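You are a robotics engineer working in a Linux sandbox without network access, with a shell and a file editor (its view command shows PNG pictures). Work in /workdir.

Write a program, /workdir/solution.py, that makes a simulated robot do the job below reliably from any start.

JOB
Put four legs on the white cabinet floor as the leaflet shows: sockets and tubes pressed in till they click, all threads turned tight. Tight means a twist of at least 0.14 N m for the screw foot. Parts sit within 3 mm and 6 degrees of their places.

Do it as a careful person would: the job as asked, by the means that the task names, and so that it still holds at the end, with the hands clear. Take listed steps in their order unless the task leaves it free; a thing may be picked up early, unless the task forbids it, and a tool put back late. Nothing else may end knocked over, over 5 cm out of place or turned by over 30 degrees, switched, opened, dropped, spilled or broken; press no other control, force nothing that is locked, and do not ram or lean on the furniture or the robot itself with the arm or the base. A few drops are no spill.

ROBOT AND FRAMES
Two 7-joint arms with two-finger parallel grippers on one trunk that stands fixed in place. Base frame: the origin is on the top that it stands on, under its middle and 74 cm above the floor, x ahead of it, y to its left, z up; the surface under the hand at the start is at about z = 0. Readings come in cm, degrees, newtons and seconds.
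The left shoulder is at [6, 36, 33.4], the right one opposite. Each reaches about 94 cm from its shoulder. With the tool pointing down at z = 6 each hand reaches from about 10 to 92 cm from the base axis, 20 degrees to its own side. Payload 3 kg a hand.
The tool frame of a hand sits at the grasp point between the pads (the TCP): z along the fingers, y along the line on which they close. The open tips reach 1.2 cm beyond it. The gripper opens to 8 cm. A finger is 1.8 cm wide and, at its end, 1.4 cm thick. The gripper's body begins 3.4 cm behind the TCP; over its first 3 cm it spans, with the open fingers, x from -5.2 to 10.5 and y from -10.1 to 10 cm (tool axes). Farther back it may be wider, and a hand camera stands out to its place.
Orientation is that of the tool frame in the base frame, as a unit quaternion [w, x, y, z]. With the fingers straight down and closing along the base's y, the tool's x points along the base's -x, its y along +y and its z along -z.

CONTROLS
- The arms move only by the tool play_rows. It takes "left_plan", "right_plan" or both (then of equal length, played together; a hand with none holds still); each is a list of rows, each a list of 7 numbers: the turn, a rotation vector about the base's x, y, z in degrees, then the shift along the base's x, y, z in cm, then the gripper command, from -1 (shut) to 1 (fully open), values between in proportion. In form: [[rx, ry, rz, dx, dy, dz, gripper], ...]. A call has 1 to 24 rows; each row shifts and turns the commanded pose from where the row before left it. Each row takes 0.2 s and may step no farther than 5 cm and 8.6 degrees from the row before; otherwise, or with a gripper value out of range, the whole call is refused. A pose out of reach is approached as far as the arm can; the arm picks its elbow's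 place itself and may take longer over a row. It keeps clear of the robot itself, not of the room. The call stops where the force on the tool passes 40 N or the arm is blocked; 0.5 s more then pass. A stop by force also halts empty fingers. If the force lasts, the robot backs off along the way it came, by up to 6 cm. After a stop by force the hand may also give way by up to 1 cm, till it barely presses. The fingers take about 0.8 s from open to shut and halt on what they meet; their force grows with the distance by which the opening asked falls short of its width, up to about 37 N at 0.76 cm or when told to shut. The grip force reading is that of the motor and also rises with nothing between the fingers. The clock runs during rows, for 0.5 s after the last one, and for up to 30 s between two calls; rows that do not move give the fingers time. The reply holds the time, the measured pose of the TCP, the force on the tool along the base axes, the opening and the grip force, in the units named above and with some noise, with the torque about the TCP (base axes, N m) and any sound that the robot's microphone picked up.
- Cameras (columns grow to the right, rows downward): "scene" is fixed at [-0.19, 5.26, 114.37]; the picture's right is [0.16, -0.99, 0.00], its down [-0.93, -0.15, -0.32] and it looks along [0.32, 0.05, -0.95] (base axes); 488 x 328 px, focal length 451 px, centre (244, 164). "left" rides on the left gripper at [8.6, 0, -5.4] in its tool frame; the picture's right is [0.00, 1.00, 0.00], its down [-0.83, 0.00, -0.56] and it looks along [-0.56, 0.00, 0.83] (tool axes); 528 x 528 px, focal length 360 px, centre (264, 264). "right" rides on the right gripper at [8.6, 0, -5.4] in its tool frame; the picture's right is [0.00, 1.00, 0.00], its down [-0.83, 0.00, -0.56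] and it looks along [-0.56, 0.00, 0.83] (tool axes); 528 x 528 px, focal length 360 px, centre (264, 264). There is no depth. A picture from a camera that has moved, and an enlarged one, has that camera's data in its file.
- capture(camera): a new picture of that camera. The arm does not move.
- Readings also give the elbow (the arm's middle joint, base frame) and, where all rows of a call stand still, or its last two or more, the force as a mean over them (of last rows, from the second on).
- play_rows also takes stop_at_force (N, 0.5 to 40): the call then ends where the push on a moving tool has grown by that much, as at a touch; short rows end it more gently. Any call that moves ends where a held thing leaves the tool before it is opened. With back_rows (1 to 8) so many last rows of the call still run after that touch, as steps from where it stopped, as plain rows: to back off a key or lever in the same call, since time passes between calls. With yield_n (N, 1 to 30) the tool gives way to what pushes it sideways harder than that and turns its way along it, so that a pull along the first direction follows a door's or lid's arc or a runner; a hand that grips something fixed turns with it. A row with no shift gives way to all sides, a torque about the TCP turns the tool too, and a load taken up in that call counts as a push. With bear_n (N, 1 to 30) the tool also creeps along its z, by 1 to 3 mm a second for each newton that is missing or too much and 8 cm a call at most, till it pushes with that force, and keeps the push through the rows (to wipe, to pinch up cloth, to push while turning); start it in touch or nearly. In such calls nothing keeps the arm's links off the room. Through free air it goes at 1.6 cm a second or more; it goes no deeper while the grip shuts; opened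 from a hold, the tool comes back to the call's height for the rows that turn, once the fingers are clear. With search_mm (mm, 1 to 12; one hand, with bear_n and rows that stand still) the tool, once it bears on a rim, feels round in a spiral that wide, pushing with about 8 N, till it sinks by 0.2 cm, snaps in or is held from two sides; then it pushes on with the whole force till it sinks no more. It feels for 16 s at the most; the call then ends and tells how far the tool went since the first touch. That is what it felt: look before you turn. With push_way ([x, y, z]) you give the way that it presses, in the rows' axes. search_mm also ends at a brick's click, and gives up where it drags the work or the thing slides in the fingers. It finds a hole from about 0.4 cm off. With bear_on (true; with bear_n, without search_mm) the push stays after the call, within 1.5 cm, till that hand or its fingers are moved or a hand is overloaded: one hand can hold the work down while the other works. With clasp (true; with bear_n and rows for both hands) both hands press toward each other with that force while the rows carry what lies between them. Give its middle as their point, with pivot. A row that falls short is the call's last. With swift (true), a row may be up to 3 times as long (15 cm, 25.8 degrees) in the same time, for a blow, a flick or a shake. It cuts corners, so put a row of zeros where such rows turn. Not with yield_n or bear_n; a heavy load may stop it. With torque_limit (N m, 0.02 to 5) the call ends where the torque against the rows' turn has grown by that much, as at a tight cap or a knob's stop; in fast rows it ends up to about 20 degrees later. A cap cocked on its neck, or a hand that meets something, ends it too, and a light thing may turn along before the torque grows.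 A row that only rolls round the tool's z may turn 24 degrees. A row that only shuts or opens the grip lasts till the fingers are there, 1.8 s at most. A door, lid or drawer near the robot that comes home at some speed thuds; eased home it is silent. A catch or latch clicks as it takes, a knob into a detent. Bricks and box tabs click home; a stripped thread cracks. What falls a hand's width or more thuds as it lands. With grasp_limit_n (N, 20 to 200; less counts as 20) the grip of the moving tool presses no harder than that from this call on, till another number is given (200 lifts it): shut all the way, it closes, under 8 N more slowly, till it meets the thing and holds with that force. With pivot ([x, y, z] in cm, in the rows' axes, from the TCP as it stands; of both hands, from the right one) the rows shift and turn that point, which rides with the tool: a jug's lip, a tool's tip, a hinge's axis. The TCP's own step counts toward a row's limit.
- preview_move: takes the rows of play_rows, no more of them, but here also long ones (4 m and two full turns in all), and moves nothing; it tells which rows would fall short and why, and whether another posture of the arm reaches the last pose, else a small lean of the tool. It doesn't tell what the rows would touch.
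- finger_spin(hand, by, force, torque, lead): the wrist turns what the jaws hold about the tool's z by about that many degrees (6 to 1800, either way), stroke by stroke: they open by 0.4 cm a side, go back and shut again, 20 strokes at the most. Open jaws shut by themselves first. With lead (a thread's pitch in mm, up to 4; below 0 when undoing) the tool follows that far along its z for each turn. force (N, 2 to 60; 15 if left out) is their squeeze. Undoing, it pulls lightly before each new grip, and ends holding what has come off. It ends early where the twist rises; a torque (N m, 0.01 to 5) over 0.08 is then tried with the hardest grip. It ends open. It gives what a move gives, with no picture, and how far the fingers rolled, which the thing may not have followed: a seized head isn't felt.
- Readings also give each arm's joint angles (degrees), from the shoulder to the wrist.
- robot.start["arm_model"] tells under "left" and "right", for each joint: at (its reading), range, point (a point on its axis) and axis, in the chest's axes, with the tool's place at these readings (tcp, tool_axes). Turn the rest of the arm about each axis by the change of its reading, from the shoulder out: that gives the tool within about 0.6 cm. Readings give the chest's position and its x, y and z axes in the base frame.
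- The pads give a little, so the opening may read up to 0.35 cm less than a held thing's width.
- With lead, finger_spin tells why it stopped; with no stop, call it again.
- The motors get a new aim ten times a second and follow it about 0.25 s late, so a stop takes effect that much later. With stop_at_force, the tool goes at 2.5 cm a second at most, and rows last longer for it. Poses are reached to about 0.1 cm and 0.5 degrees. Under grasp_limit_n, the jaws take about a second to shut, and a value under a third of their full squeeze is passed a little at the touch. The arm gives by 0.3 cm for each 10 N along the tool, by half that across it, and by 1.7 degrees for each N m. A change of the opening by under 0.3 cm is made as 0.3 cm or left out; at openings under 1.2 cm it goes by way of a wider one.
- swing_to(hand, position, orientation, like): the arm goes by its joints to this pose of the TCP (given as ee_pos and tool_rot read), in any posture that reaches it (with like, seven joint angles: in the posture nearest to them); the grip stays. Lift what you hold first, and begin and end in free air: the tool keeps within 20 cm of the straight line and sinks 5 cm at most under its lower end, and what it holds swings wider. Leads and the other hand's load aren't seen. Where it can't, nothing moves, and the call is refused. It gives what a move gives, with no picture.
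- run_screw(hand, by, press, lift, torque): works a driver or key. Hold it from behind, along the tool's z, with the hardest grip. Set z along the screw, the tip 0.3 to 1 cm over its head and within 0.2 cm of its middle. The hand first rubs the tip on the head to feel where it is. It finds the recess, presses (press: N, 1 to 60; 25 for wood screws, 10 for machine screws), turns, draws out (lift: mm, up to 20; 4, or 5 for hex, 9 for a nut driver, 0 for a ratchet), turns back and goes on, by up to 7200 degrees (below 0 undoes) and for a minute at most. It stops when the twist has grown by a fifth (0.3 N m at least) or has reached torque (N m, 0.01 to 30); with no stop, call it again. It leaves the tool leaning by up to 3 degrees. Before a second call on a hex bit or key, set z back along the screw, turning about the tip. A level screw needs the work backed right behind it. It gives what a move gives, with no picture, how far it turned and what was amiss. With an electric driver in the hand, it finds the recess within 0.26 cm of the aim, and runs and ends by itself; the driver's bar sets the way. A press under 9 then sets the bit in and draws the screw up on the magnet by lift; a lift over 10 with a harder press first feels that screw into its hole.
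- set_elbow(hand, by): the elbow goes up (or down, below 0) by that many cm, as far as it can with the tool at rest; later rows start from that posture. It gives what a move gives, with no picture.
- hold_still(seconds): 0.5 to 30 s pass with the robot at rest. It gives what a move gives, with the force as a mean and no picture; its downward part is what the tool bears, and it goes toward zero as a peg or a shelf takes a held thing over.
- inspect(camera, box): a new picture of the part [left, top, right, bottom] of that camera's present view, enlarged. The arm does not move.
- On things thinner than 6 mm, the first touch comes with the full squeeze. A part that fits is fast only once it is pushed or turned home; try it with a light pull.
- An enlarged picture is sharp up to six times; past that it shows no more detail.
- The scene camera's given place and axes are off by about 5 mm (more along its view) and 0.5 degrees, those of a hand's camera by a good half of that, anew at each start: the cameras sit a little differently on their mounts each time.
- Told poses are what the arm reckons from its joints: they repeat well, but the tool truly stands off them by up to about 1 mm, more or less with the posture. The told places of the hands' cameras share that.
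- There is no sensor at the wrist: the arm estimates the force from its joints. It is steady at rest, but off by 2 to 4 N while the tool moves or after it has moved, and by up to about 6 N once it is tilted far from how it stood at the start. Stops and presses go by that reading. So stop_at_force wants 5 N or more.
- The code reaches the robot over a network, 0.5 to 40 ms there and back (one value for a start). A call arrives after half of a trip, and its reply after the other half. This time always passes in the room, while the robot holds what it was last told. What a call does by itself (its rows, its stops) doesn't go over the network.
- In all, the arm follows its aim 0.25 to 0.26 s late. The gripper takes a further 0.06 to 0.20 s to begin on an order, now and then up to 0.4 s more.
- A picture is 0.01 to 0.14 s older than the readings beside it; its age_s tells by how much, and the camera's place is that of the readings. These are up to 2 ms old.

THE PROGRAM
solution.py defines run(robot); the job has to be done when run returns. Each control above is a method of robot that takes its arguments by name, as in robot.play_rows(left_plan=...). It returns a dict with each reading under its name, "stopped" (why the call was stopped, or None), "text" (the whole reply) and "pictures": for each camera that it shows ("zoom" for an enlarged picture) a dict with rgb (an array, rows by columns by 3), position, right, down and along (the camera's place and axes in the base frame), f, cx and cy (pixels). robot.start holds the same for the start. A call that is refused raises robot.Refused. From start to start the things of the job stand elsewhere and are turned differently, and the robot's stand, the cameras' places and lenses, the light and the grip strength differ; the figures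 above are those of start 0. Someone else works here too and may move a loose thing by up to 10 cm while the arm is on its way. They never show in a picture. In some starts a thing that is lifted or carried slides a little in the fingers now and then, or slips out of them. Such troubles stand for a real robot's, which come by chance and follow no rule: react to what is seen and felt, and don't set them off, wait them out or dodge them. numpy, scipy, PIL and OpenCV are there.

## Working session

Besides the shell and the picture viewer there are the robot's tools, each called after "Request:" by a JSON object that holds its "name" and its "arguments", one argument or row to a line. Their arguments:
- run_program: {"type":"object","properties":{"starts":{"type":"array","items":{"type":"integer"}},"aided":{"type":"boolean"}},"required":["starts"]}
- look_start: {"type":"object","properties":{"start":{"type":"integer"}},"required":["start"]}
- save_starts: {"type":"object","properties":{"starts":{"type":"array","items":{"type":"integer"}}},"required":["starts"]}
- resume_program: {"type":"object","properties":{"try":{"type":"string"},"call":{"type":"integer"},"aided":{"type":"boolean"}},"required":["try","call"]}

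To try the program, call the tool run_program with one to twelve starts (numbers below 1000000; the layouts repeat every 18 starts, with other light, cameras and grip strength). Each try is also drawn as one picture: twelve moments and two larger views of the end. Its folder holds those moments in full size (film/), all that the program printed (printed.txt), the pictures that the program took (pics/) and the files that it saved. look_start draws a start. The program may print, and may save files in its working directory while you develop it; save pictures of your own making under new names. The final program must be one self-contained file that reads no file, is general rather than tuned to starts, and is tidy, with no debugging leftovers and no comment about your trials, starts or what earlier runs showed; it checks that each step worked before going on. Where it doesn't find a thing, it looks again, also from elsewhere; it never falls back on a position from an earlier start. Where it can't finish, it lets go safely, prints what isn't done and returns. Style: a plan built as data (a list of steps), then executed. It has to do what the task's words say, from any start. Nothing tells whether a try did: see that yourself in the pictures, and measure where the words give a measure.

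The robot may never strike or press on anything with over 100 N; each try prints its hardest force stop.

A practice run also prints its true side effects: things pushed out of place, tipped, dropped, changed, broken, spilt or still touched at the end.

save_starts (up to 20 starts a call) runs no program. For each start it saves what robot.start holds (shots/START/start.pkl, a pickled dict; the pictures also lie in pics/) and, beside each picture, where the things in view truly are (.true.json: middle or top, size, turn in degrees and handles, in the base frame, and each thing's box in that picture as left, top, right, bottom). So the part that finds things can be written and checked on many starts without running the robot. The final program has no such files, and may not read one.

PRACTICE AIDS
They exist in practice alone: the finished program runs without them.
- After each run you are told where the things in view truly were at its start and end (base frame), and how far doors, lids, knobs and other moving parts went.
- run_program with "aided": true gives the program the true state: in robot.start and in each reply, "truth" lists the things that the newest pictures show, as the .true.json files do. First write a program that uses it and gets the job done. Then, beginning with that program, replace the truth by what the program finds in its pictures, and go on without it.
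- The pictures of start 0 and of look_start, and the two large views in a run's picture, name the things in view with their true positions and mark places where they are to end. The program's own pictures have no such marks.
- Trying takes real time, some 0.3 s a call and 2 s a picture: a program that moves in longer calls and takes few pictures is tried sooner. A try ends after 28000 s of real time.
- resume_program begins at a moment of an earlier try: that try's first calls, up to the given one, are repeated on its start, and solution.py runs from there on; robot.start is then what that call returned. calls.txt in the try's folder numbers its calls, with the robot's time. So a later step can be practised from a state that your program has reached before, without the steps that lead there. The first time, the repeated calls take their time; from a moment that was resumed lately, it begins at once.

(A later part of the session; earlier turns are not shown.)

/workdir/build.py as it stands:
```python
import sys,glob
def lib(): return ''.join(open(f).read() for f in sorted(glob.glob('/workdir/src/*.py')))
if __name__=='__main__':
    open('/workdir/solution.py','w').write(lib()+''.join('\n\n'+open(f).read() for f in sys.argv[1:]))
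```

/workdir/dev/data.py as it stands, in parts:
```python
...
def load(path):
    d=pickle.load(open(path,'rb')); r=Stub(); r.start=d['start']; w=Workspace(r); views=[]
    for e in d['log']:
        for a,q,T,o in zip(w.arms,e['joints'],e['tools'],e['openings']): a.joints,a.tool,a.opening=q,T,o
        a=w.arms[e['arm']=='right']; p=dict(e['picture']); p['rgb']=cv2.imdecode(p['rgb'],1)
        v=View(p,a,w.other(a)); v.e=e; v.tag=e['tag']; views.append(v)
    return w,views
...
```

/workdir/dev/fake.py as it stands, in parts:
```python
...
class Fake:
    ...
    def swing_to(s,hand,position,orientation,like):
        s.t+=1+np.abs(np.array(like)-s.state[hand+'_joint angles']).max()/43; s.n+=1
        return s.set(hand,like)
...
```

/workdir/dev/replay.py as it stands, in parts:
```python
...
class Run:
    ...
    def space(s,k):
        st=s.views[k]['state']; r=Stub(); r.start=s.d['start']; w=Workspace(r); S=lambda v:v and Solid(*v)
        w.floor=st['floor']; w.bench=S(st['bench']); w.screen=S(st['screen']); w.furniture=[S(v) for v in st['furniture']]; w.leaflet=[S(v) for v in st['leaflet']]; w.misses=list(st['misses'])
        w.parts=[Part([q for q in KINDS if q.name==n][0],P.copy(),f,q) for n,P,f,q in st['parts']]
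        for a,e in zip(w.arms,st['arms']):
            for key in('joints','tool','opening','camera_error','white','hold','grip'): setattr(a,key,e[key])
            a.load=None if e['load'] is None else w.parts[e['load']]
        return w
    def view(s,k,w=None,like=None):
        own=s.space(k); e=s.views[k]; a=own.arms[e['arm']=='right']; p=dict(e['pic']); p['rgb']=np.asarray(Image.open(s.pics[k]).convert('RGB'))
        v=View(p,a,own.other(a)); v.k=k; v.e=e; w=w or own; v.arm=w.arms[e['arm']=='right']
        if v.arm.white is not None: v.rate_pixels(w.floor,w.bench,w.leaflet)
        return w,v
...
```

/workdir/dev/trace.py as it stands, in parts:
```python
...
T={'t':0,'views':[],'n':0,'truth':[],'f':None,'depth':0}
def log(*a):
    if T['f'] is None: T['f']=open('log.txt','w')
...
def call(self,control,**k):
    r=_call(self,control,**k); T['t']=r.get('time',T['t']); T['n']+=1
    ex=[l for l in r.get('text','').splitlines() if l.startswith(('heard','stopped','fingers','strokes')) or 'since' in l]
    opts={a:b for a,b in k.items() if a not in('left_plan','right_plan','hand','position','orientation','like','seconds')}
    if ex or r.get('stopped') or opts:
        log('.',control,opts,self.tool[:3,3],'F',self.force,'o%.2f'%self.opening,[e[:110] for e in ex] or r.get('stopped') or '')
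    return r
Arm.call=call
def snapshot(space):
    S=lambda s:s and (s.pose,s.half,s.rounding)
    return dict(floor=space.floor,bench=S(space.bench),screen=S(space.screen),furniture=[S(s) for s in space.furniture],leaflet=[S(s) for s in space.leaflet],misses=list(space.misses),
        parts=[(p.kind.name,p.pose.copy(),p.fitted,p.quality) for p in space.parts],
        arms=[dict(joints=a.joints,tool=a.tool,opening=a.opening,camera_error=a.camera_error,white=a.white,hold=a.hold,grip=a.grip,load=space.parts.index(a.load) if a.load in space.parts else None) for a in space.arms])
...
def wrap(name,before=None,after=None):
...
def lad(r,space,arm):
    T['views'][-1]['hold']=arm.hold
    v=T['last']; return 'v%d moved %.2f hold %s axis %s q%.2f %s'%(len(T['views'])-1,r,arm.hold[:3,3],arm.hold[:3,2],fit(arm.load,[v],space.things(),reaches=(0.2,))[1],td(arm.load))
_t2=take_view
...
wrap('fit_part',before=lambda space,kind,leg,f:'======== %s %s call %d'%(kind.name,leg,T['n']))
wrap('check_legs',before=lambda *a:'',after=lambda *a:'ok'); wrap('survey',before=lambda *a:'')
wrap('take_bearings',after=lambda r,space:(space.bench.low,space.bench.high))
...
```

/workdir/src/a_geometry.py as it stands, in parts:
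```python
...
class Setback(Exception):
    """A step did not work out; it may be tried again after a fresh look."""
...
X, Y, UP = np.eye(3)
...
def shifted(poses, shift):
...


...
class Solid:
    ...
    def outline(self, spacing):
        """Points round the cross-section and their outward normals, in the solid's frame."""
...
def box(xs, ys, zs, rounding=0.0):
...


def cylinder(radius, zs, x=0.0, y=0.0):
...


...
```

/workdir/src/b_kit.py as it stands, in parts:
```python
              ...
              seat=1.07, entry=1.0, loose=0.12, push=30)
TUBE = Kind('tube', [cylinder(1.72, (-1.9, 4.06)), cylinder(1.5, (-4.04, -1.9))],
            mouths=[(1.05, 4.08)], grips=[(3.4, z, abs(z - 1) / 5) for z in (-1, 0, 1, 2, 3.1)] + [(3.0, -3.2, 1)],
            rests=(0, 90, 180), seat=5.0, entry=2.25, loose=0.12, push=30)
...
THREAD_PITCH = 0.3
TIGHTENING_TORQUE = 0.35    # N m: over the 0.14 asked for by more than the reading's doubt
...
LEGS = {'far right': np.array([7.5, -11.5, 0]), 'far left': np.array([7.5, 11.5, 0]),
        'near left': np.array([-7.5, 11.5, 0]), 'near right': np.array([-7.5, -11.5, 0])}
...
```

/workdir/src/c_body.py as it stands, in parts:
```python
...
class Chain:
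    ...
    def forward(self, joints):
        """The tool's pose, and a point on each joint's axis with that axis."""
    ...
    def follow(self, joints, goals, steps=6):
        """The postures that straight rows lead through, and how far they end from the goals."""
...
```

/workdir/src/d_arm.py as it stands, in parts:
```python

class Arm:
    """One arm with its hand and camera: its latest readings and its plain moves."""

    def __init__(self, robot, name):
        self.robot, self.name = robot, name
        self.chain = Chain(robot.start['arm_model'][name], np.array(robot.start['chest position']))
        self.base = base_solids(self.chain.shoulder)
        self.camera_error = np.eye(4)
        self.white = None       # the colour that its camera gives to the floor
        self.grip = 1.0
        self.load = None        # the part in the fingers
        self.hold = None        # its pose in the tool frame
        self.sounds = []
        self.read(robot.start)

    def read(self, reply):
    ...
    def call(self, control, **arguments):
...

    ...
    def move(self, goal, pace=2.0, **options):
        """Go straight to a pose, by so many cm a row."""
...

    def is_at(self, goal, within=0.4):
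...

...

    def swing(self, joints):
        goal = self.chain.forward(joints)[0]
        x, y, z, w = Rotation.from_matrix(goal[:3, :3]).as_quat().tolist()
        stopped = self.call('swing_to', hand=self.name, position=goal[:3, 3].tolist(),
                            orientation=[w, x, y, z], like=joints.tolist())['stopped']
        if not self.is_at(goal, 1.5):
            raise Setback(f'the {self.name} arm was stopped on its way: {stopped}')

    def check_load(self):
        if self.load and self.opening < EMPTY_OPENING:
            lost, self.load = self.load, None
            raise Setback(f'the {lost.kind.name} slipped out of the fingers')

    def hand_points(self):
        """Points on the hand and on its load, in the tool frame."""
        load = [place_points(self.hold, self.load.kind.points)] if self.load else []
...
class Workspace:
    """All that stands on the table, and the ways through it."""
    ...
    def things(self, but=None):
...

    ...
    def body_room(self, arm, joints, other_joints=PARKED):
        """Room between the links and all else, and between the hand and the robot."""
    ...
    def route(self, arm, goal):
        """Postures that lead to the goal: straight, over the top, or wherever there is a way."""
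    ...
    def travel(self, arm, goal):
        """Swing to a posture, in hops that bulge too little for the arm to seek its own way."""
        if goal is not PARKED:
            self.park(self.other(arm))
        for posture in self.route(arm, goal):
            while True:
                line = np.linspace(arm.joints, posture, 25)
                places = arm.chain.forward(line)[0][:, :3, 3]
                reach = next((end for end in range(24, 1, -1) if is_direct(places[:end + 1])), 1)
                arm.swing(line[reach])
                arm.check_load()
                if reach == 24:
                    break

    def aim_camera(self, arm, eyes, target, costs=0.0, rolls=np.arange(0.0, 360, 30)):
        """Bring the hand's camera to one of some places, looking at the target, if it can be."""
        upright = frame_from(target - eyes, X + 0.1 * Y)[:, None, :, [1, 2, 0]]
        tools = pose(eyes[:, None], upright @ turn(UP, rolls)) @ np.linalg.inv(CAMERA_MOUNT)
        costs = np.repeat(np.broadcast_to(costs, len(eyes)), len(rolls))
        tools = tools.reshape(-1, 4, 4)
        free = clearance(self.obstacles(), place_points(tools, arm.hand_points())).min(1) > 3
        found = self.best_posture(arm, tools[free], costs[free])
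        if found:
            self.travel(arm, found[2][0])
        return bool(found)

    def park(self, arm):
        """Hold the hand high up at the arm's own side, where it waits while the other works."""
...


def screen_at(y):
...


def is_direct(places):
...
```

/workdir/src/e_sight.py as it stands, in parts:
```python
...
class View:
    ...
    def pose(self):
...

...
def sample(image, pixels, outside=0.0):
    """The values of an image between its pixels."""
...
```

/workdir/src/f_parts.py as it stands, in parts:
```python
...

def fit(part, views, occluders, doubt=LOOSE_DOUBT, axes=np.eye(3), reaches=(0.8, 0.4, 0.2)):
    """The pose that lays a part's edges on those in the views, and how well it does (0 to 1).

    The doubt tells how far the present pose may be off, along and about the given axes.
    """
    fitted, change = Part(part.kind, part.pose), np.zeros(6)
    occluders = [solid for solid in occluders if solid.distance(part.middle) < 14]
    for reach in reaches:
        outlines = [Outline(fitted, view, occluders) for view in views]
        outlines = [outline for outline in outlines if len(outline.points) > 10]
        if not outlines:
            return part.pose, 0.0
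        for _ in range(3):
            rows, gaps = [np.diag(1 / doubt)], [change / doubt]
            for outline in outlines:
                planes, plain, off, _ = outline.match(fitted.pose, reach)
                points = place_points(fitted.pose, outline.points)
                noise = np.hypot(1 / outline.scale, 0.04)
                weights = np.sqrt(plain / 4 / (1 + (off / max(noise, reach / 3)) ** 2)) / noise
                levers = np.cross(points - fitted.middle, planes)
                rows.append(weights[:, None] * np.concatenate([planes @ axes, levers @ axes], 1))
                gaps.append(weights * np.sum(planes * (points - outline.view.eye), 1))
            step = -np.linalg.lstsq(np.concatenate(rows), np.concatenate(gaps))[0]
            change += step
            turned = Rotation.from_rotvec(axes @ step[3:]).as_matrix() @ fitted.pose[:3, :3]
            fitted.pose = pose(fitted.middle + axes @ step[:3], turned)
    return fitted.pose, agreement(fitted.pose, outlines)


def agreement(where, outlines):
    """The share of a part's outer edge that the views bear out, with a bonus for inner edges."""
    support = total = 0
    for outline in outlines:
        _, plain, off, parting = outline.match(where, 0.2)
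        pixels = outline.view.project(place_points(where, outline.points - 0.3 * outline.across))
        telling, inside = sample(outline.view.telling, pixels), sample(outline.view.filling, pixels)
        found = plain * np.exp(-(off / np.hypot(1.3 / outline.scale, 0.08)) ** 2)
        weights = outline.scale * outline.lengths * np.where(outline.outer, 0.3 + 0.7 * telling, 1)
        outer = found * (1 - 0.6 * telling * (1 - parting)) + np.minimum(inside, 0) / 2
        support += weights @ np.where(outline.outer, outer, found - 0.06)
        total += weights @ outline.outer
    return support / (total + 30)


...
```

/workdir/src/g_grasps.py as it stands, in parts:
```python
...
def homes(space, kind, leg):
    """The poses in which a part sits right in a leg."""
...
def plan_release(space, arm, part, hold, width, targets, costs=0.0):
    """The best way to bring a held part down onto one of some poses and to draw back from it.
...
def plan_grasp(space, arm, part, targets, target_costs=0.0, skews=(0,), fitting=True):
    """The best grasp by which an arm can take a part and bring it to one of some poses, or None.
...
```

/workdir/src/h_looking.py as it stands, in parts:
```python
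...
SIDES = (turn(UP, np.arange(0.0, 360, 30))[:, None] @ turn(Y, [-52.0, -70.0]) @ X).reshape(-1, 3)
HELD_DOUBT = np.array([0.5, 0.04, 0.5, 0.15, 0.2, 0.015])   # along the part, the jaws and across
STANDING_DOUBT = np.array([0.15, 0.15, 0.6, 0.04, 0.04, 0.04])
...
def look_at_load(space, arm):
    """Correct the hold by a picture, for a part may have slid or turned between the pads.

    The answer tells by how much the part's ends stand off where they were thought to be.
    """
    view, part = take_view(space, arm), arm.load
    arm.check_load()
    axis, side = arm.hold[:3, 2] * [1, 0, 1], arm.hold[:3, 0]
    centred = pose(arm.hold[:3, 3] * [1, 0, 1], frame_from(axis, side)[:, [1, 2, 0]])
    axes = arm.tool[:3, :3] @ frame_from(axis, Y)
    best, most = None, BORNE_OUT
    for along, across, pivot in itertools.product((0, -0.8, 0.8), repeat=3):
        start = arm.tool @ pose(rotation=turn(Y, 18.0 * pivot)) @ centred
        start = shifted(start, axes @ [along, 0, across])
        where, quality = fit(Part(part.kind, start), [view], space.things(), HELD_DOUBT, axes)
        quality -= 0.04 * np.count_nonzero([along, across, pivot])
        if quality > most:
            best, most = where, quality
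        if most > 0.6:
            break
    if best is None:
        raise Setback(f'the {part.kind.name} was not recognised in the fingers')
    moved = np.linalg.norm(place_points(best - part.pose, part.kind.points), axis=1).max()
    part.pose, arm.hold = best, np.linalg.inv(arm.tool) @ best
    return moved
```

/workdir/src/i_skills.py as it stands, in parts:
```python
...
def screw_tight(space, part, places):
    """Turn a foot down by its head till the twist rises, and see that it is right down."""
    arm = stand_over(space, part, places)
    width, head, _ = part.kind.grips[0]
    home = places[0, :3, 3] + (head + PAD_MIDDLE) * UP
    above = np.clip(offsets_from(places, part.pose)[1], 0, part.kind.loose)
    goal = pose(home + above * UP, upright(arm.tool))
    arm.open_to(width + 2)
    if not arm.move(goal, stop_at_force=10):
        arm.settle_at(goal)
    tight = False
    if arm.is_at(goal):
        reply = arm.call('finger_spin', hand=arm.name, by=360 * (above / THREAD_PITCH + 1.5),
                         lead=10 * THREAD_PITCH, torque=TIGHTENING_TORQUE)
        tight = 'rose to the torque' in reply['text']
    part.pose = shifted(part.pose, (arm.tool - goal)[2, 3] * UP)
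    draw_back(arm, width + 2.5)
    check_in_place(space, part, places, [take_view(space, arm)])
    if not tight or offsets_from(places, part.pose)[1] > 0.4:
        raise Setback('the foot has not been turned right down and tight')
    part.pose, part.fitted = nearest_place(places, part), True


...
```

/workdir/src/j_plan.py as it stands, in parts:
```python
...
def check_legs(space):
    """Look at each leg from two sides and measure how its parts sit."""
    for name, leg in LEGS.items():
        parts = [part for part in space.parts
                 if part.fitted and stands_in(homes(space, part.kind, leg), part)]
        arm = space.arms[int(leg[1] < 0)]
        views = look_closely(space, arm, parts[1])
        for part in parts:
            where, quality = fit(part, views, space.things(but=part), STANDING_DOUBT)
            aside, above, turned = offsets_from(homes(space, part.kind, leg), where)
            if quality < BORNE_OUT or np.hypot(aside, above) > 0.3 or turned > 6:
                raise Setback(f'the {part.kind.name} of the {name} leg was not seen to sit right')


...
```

View /workdir/pics/m1.png

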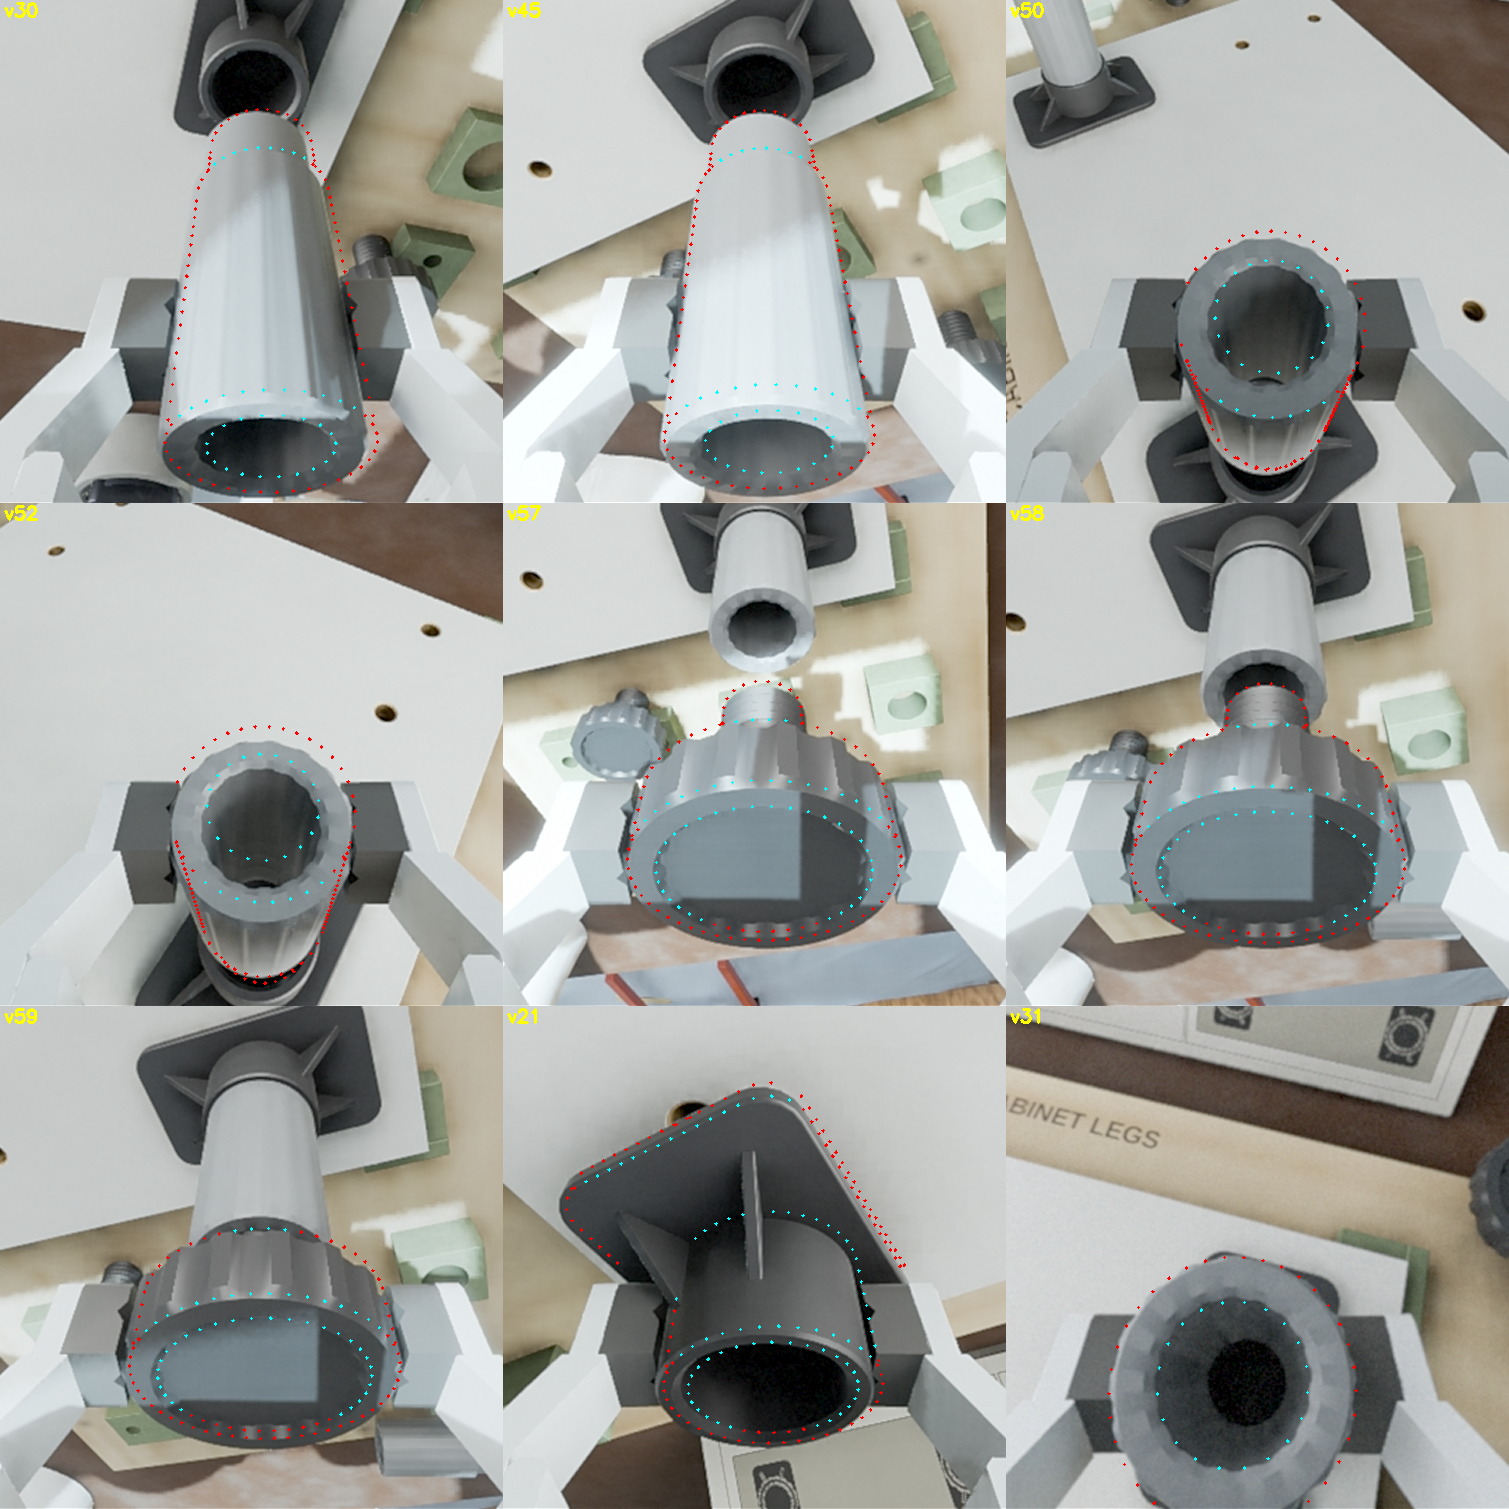

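```bash
cd /workdir && sed -n 168,178p runs/021_start0/calls.txt; sed -n 283,290p runs/021_start0/calls.txt; cat > t.py <<'E'
exec(open('dev/replay.py').read())
r=Run('021_start0')
for k in (34,60):
    w=r.space(k); a=w.arms[1]; print(a.chain.low,a.chain.high)
    p=min(w.parts,key=lambda p:np.linalg.norm(p.middle-[37.8,-30,3])); pl=homes(w,TUBE,LEGS['far left'])
    g=plan_grasp(w,a,p,pl); T=p.pose@g.tool; print(a.joints,g.posture)
    q=a.chain.follow(a.joints[None],T[None])[0][0,-1]; q=a.chain.follow(q[None],shifted(T,7*UP)[None])[0][0,-1]
    a.joints=q; a.tool=a.chain.forward(q)[0]; a.load=p; a.hold=g.hold; a.opening=3.37
    f=plan_release(w,a,p,a.hold,a.opening,pl); print(q,'->',f[2])
    for n in w.route(a,f[2]):
        line=np.linspace(q,n,9); print(n); print(a.chain.forward(line)[0][:,:3,3].T, w.body_room(a,line)); q=n
E
python t.py
```

```text
168 256.5 s play_rows
169 259.5 s play_rows
170 260.3 s play_rows
171 261.0 s play_rows
172 262.7 s play_rows
173 266.0 s play_rows
174 267.5 s swing_to
175 273.8 s play_rows
176 274.7 s play_rows
177 278.1 s play_rows
178 280.5 s swing_to
283 434.3 s play_rows
284 437.2 s play_rows
285 438.2 s play_rows
286 441.5 s play_rows
287 446.1 s swing_to
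288 446.9 s swing_to
289 448.6 s swing_to
290 449.7 s hold_still
[-164.  -99. -164.    6. -164.  -33. -209.] [164.  99. 164. 174. 164. 179. 119.]
[-103.3   39.4   55.8  162.  -137.    -3.6   59.8] [-102.17   38.94   57.2   160.65 -143.84   -4.36   69.  ]
[-100.09   40.84   62.    162.12 -130.8     0.28   61.73] -> [  11.48   47.16   57.44  115.26 -130.98   56.78  -59.  ]
[-113.29   21.38   82.3   163.86 -122.91  -16.57   67.03]
[[ 35.85  36.11  36.28  36.37  36.39  36.34  36.23  36.07  35.85]
 [-31.38 -31.62 -31.79 -31.88 -31.9  -31.86 -31.75 -31.59 -31.38]
 [ 10.28  11.34  12.31  13.21  14.01  14.72  15.34  15.86  16.28]] [3.7  3.7  3.7  3.7  3.7  3.7  3.7  3.7  3.68]
[  11.48   47.16   57.44  115.26 -130.98   56.78  -59.  ]
[[ 35.85  40.36  44.76  48.45  50.88  51.6   50.29  46.77  40.98]
 [-31.38 -28.7  -24.37 -18.44 -11.11  -2.75   6.15  15.08  23.45]
 [ 16.28  15.53  15.23  15.23  15.42  15.66  15.89  16.06  16.2 ]] [3.68 3.7  3.7  3.7  3.7  3.7  3.7  3.7  3.7 ]
[-164.  -99. -164.    6. -164.  -33. -209.] [164.  99. 164. 174. 164. 179. 119.]
[-100.    35.5   56.1  162.  -132.8   -5.2   59.4] [ -98.75   35.41   57.13  160.27 -140.36   -6.     69.  ]
[ -96.99   36.72   61.77  161.89 -126.79   -1.97   60.95] -> [  32.36   37.89   38.89  110.44 -111.11   59.46  -51.  ]
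[-111.91   15.4    83.4   163.1  -120.05  -20.76   67.36]
[[ 35.94  36.25  36.45  36.56  36.58  36.53  36.39  36.2   35.94]
 [-31.18 -31.44 -31.62 -31.71 -31.73 -31.68 -31.57 -31.4  -31.18]
 [ 10.42  11.54  12.56  13.48  14.3   15.    15.59  16.06  16.42]] [3.7 3.7 3.7 3.7 3.7 3.7 3.7 3.7 3.7]
[  29.68   31.1    41.72  111.66 -105.1    57.37  -56.29]
[[ 35.94  41.18  46.14  50.17  52.71  53.31  51.65  47.55  40.96]
 [-31.18 -28.71 -24.42 -18.4  -10.96  -2.49   6.47  15.34  23.51]
 [ 16.42  15.69  15.57  15.91  16.61  17.59  18.83  20.35  22.2 ]] [3.7 3.7 3.7 3.7 3.7 3.7 3.7 3.7 3.7]
[  32.36   37.89   38.89  110.44 -111.11   59.46  -51.  ]
[[40.96 40.99 41.01 41.03 41.03 41.03 41.01 40.99 40.96]
 [23.51 23.52 23.53 23.54 23.54 23.54 23.54 23.52 23.51]
 [22.2  21.47 20.73 19.99 19.24 18.49 17.73 16.97 16.2 ]] [3.7 3.7 3.7 3.7 3.7 3.7 3.7 3.7 3.7]
```

```bash
cd /workdir && cat > dev/fold.py <<'E'
def run(robot):
    w=Workspace(robot); L,R=w.arms; w.screen=screen_at(75); w.furniture=[box((12,100),(-90,90),(0,28))]
    for arm in w.arms: arm.move(shifted(arm.tool,UP*max(0,42-arm.tool[2,3])),4.5)
    w.park(L); w.park(R)
    base=np.array([10.,-10,0,75,0,30,0]); R.swing(base)
    for j7 in range(-195,116,30):
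        out=[]; b=base.copy(); b[6]=j7; b[5]=20; R.swing(b)
        for j6 in (5,-5,-10,-15,-20,-26):
            q=b.copy(); q[5]=j6
            try:
                R.swing(q); out.append('%d:%.0f(%.1f)'%(j6,np.abs(R.joints-q).max(),w.body_room(R,q)))
            except Setback as e: out.append('%d:NO(%.1f)%s'%(j6,w.body_room(R,q),'' if 'no way' in str(e) else e))
        try: R.swing(b)
        except Setback as e: out.append('stuck')
        print(j7,*out)
E
python build.py dev/fold.py
```

```text
(no output)
```

Request:
{"name": "run_program", "arguments": {
  "starts": [0],
  "aided": true
}}

```text
start 0: the program ran to its end; ended at 112 s after 93 calls; force stops 0; side effects: none; picture: runs/022_start0/film.png
truly, at the start (base frame, cm): leg socket middle [28.0, 36.5, 3.8], turned -90.0 degrees; leg socket middle [30.6, 54.7, 3.6], turned -80.0 degrees; leg socket middle [28.0, -12.5, 3.8], turned -90.0 degrees; leg socket middle [21.6, -31.5, 2.8], turned -142.0 degrees; leg tube middle [39.7, 41.2, 3.2], turned -91.0 degrees; leg tube middle [49.4, 52.1, 3.2], turned -163.0 degrees; leg tube middle [35.3, -8.2, 3.2], turned 72.0 degrees; leg tube middle [38.0, -30.7, 3.2], turned 117.0 degrees; screw foot middle [46.7, 36.5, 3.8], turned -90.0 degrees; screw foot middle [50.4, 44.5, 3.8], turned -137.0 degrees; screw foot middle [49.9, -8.6, 3.8], turned 95.0 degrees; screw foot middle [47.2, -27.0, 3.8], turned 122.0 degrees; leg leaflet middle [65.4, 14.8, 13.3], turned -90.0 degrees; cabinet floor middle [33.7, 12.0, 2.4], turned -90.0 degrees; leg kit board middle [35.5, 12.0, 1.8], turned -90.0 degrees
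truly, at the end (base frame, cm): leg socket middle [28.0, 36.5, 3.8], turned -90.0 degrees; leg socket middle [30.6, 54.7, 3.6], turned -80.0 degrees; leg socket middle [28.0, -12.5, 3.8], turned -90.0 degrees; leg socket middle [21.6, -31.5, 2.8], turned -142.0 degrees; leg tube middle [39.7, 41.2, 3.2], turned -91.0 degrees; leg tube middle [49.4, 52.1, 3.2], turned -163.0 degrees; leg tube middle [35.3, -8.2, 3.2], turned 72.0 degrees; leg tube middle [38.0, -30.7, 3.2], turned 117.0 degrees; screw foot middle [46.7, 36.5, 3.8], turned -90.0 degrees; screw foot middle [50.4, 44.5, 3.8], turned -137.0 degrees; screw foot middle [49.9, -8.6, 3.8], turned 95.0 degrees; screw foot middle [47.2, -27.0, 3.8], turned 122.0 degrees
-195 5:5(3.7) -5:5(3.7) -10:6(3.7) -15:7(3.7) -20:6(3.7) -26:7(3.7)
-165 5:4(3.7) -5:3(3.7) -10:3(3.7) -15:2(3.7) -20:2(3.7) -26:2(3.7)
-135 5:2(3.7) -5:3(3.7) -10:4(3.7) -15:4(3.7) -20:2(3.7) -26:2(3.7)
-105 5:1(3.7) -5:2(3.7) -10:1(3.7) -15:2(3.7) -20:2(3.7) -26:2(3.7)
-75 5:2(3.7) -5:2(3.7) -10:3(3.7) -15:4(3.7) -20:4(3.7) -26:4(3.7)
-45 5:2(3.7) -5:2(3.7) -10:2(3.7) -15:1(3.7) -20:1(3.7) -26:1(3.7)
-15 5:0(3.7) -5:1(3.7) -10:1(3.7) -15:1(3.7) -20:1(3.7) -26:1(3.7)
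15 5:3(3.7) -5:4(3.7) -10:5(3.7) -15:5(3.7) -20:6(3.7) -26:7(3.7)
45 5:3(3.7) -5:2(3.7) -10:3(3.7) -15:3(3.7) -20:3(3.7) -26:2(3.7)
75 5:3(3.7) -5:3(3.7) -10:3(3.7) -15:4(3.7) -20:4(3.7) -26:5(3.7)
105 5:5(3.7) -5:6(3.7) -10:8(3.7) -15:9(3.7) -20:9(3.7) -26:9(3.7)
```

```bash
cd /workdir && cat > dev/fold.py <<'E'
np.set_printoptions(suppress=True,precision=1,linewidth=200)
def run(robot):
    w=Workspace(robot); L,R=w.arms; R.grip=-1
    q0=R.joints.copy(); print(q0,R.tool[:3,3],L.joints)
    goal=np.array([11.48,47.16,57.44,115.26,-130.98,56.78,-59.])
    for name,g in (('goal',goal),('high',R.chain.follow(goal[None],shifted(R.chain.forward(goal)[0],15*UP)[None])[0][0,-1])):
      for f in (1,.8,.6,.4,.2,.1):
        q=q0+f*(g-q0); t=R.call('hold_still',seconds=0.5)['time']
        try:
            R.swing(q); print(name,f,'ok',R.joints-q,R.call('hold_still',seconds=0.5)['time']-t)
            try: R.swing(q0); print('  back',R.joints-q0)
            except Setback as e: print('  back',e); return
        except Setback as e: print(name,f,e)
E
sed -i "s/^class Arm:/class Arm:/" src/d_arm.py; python build.py dev/fold.py; python - <<'E'
s=open('/workdir/solution.py').read()
import pickle
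st=pickle.load(open('/workdir/shots/0/start.pkl','rb'))
s=s.replace("def run(robot):\n    w=Workspace(robot); L,R","def run(robot):\n    robot.start.setdefault('arm_model',%r)\n    w=Workspace(robot); L,R"%st['arm_model'])
open('/workdir/solution.py','w').write(s)
E
```

```text
(no output)
```

Request:
{"name": "resume_program", "arguments": {
  "try": "021_start0",
  "call": 174,
  "aided": true
}}

```text
start 0: the program ran to its end; ended at 294 s after 32 calls; force stops 0; side effects: plinth tube4 is still touched; picture: runs/023_start0/film.png
truly, at the start (base frame, cm): leg socket middle [28.0, 36.5, 3.8], turned -90.0 degrees; leg socket middle [30.6, 54.7, 3.6], turned -80.0 degrees; leg socket middle [28.0, -12.5, 3.8], turned -90.0 degrees; leg socket middle [21.6, -31.5, 2.8], turned -142.0 degrees; leg tube middle [39.7, 41.2, 3.2], turned -91.0 degrees; leg tube middle [49.4, 52.1, 3.2], turned -163.0 degrees; leg tube middle [35.3, -8.2, 3.2], turned 72.0 degrees; leg tube middle [38.0, -30.7, 3.2], turned 117.0 degrees; screw foot middle [46.7, 36.5, 3.8], turned -90.0 degrees; screw foot middle [50.4, 44.5, 3.8], turned -137.0 degrees; screw foot middle [49.9, -8.6, 3.8], turned 95.0 degrees; screw foot middle [47.2, -27.0, 3.8], turned 122.0 degrees; leg leaflet middle [65.4, 14.8, 13.3], turned -90.0 degrees; cabinet floor middle [33.7, 12.0, 2.4], turned -90.0 degrees; leg kit board middle [35.5, 12.0, 1.8], turned -90.0 degrees
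truly, at the end (base frame, cm): leg socket middle [28.0, 36.5, 3.8], turned -90.0 degrees; leg socket middle [41.2, 23.5, 4.3], turned -90.0 degrees; leg socket middle [41.2, 0.5, 4.3], turned -90.0 degrees; leg socket middle [21.6, -31.5, 2.8], turned -142.0 degrees; leg tube middle [39.7, 40.4, 3.2], turned -93.0 degrees; leg tube middle [41.2, 0.5, 8.3], turned -174.0 degrees; leg tube middle [35.3, -7.9, 3.2], turned 87.0 degrees; leg tube middle [37.8, -30.3, 16.3], turned 122.0 degrees; screw foot middle [46.7, 36.5, 3.8], turned -90.0 degrees; screw foot middle [50.4, 44.5, 3.8], turned -137.0 degrees; screw foot middle [49.9, -8.6, 3.8], turned 95.0 degrees; screw foot middle [47.2, -27.0, 3.8], turned 122.0 degrees
[-108.1   16.4   77.7  162.9 -119.3  -22.    65.5] [ 36.  -31.4  16.4] [ -1.2 -32.1   0.7 105.2   0.7  74.7  -0.8]
goal 1 the right arm refused to move: it found no way there; nothing moved
goal 0.8 the right arm refused to move: it found no way there; nothing moved
goal 0.6 the right arm refused to move: it found no way there; nothing moved
goal 0.4 the right arm refused to move: it found no way there; nothing moved
goal 0.2 ok [ 1.7 -1.  -0.4 -1.4 -5.1 -0.9  6.7] 2.5
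  back [ 0.7 -2.1 -1.2  0.9  4.1 -1.8 -4.3]
goal 0.1 ok [-0.3 -0.9  0.1  0.5  2.4 -0.4 -1.9] 2.0
  back [ 0.5 -2.3 -0.6  0.9  4.  -1.6 -4. ]
high 1 the right arm refused to move: it found no way there; nothing moved
high 0.8 the right arm refused to move: it found no way there; nothing moved
high 0.6 the right arm refused to move: it found no way there; nothing moved
high 0.4 the right arm refused to move: it found no way there; nothing moved
high 0.2 ok [ 1.5 -0.8 -0.6 -1.2 -4.1 -0.7  5.2] 2.400000000000034
  back [ 0.9 -2.6 -1.4  1.1  4.8 -2.2 -5.2]
high 0.1 ok [ 0.  -0.4 -0.   0.3  1.5 -0.3 -1.5] 2.1000000000000227
  back [ 0.6 -2.3 -0.8  0.7  3.4 -1.9 -3.3]
```

```bash
cd /workdir && cat > ed.py <<'E'
def sub(f,a,b,n=1):
    f='/workdir/'+(f if '/' in f else 'src/'+f); s=open(f).read(); assert s.count(a)>=1,(f,a); open(f,'w').write(s.replace(a,b,n))
def between(f,a,b,new):
    f='/workdir/'+(f if '/' in f else 'src/'+f); s=open(f).read(); i=s.index(a); j=s.index(b,i) if b else len(s); open(f,'w').write(s[:i]+new+s[j:])
E
python - <<'E'
from ed import *
between('d_arm.py','    def swing(self, joints):','    def check_load','''    def swing(self, joints):
        """Go to a posture by the joints, unless the arm refuses that way."""
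        goal = self.chain.forward(joints)[0]
        x, y, z, w = Rotation.from_matrix(goal[:3, :3]).as_quat().tolist()
        try:
            reply = self.read(self.robot.swing_to(hand=self.name, position=goal[:3, 3].tolist(),
                                                  orientation=[w, x, y, z], like=joints.tolist()))
        except self.robot.Refused:
            return False
        self.check_load()
        if not self.is_at(goal, 1.5):
            raise Setback(f'the {self.name} arm was stopped on its way: {reply["stopped"]}')
        return True

''')
between('d_arm.py','        for posture in self.route(arm, goal):','    def aim_camera','''        for posture in self.route(arm, goal):
            for _ in range(20):
                line = np.linspace(arm.joints, posture, 25)
                places = arm.chain.forward(line)[0][:, :3, 3]
                reach = next((end for end in (24, 18, 13, 9, 6, 4, 2, 1)
                              if is_direct(places[:end + 1]) and arm.swing(line[end])), 0)
                if reach in (0, 24):
                    break
            if reach < 24:
                raise Setback(f'the {arm.name} arm refused the way that was planned')

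''')
sub('f_parts.py','reaches=(0.8, 0.4, 0.2)):','reaches=(0.8, 0.4, 0.2), by_colour=True):')
sub('f_parts.py','agreement(fitted.pose, outlines)','agreement(fitted.pose, outlines, by_colour)')
sub('f_parts.py','def agreement(where, outlines):','def agreement(where, outlines, by_colour):')
sub('f_parts.py','''        telling, inside = sample(outline.view.telling, pixels), sample(outline.view.filling, pixels)
''','''        telling, inside = (sample(image, pixels) * by_colour
                           for image in (outline.view.telling, outline.view.filling))
''')
sub('f_parts.py','np.where(outline.outer, 0.3 + 0.7 * telling, 1)','np.where(outline.outer & by_colour, 0.3 + 0.7 * telling, 1)')
sub('h_looking.py','HELD_DOUBT, axes)','HELD_DOUBT, axes, by_colour=False)')
sub('h_looking.py','[0.5, 0.04, 0.5, 0.15, 0.2, 0.015]','[0.3, 0.08, 0.3, 0.1, 0.06, 0.012]')
sub('i_skills.py','STANDING_DOUBT)','STANDING_DOUBT, by_colour=False)')
sub('j_plan.py','STANDING_DOUBT)','STANDING_DOUBT, by_colour=False)')
sub('b_kit.py','cylinder(1.72, (-1.9, 4.06))','cylinder(1.72, (-1.9, 4.12))'); sub('b_kit.py','(1.05, 4.08)','(1.05, 4.13)')
between('i_skills.py','    tight = False\n','    part.pose = shifted(part.pose, (arm.tool - goal)','''    tight = False
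    for turns in (5, 1) if arm.is_at(goal) else ():
        reply = arm.call('finger_spin', hand=arm.name, by=360 * turns, lead=10 * THREAD_PITCH,
                         torque=TIGHTENING_TORQUE)
        tight = 'rose to the torque' in reply['text']
        if tight or arm.tool[2, 3] < home[2] - 0.2:
            break
''')
sub('dev/trace.py',"fit(arm.load,[v],space.things(),reaches=(0.2,))","fit(arm.load,[v],space.things(),reaches=(0.2,),by_colour=False)")
sub('dev/trace.py',"def snapshot(space):",'''_sw=Arm.swing
def swing(self,q):
    q0=self.joints; ok=_sw(self,q); T['n']+=ok
    if not ok: log('REFUSED',q0.round(),q.round())
    elif np.abs(self.joints-q).max()>20: log('OFF POSTURE',self.joints.round(),q.round())
    return ok
Arm.swing=swing
def snapshot(space):''')
sub('dev/trace.py',"if ex or r.get('stopped') or opts:","if ex or r.get('stopped'):")
sub('dev/trace.py',"[e[:110] for e in ex]","[e.replace('the force on the tool changed by as much as was asked','felt').replace('tool went since the first touch','went').split(';')[0][:70] for e in ex]")
sub('dev/trace.py',"log('.',control,opts,","log('.',control[:6],list(opts.values())[:2],")
sub('dev/trace.py',"wrap('check_legs'","""_of=offsets_from
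def offsets_from(places,where):
    r=_of(places,where)
    if sys._getframe(1).f_code.co_name=='check_legs': log('final',where[:3,3],np.array(r),'q%.2f'%sys._getframe(1).f_locals['quality'])
    return r
wrap('check_legs'""")
E
python build.py dev/trace.py && python -c "import solution"
```

```text
(no output)
```

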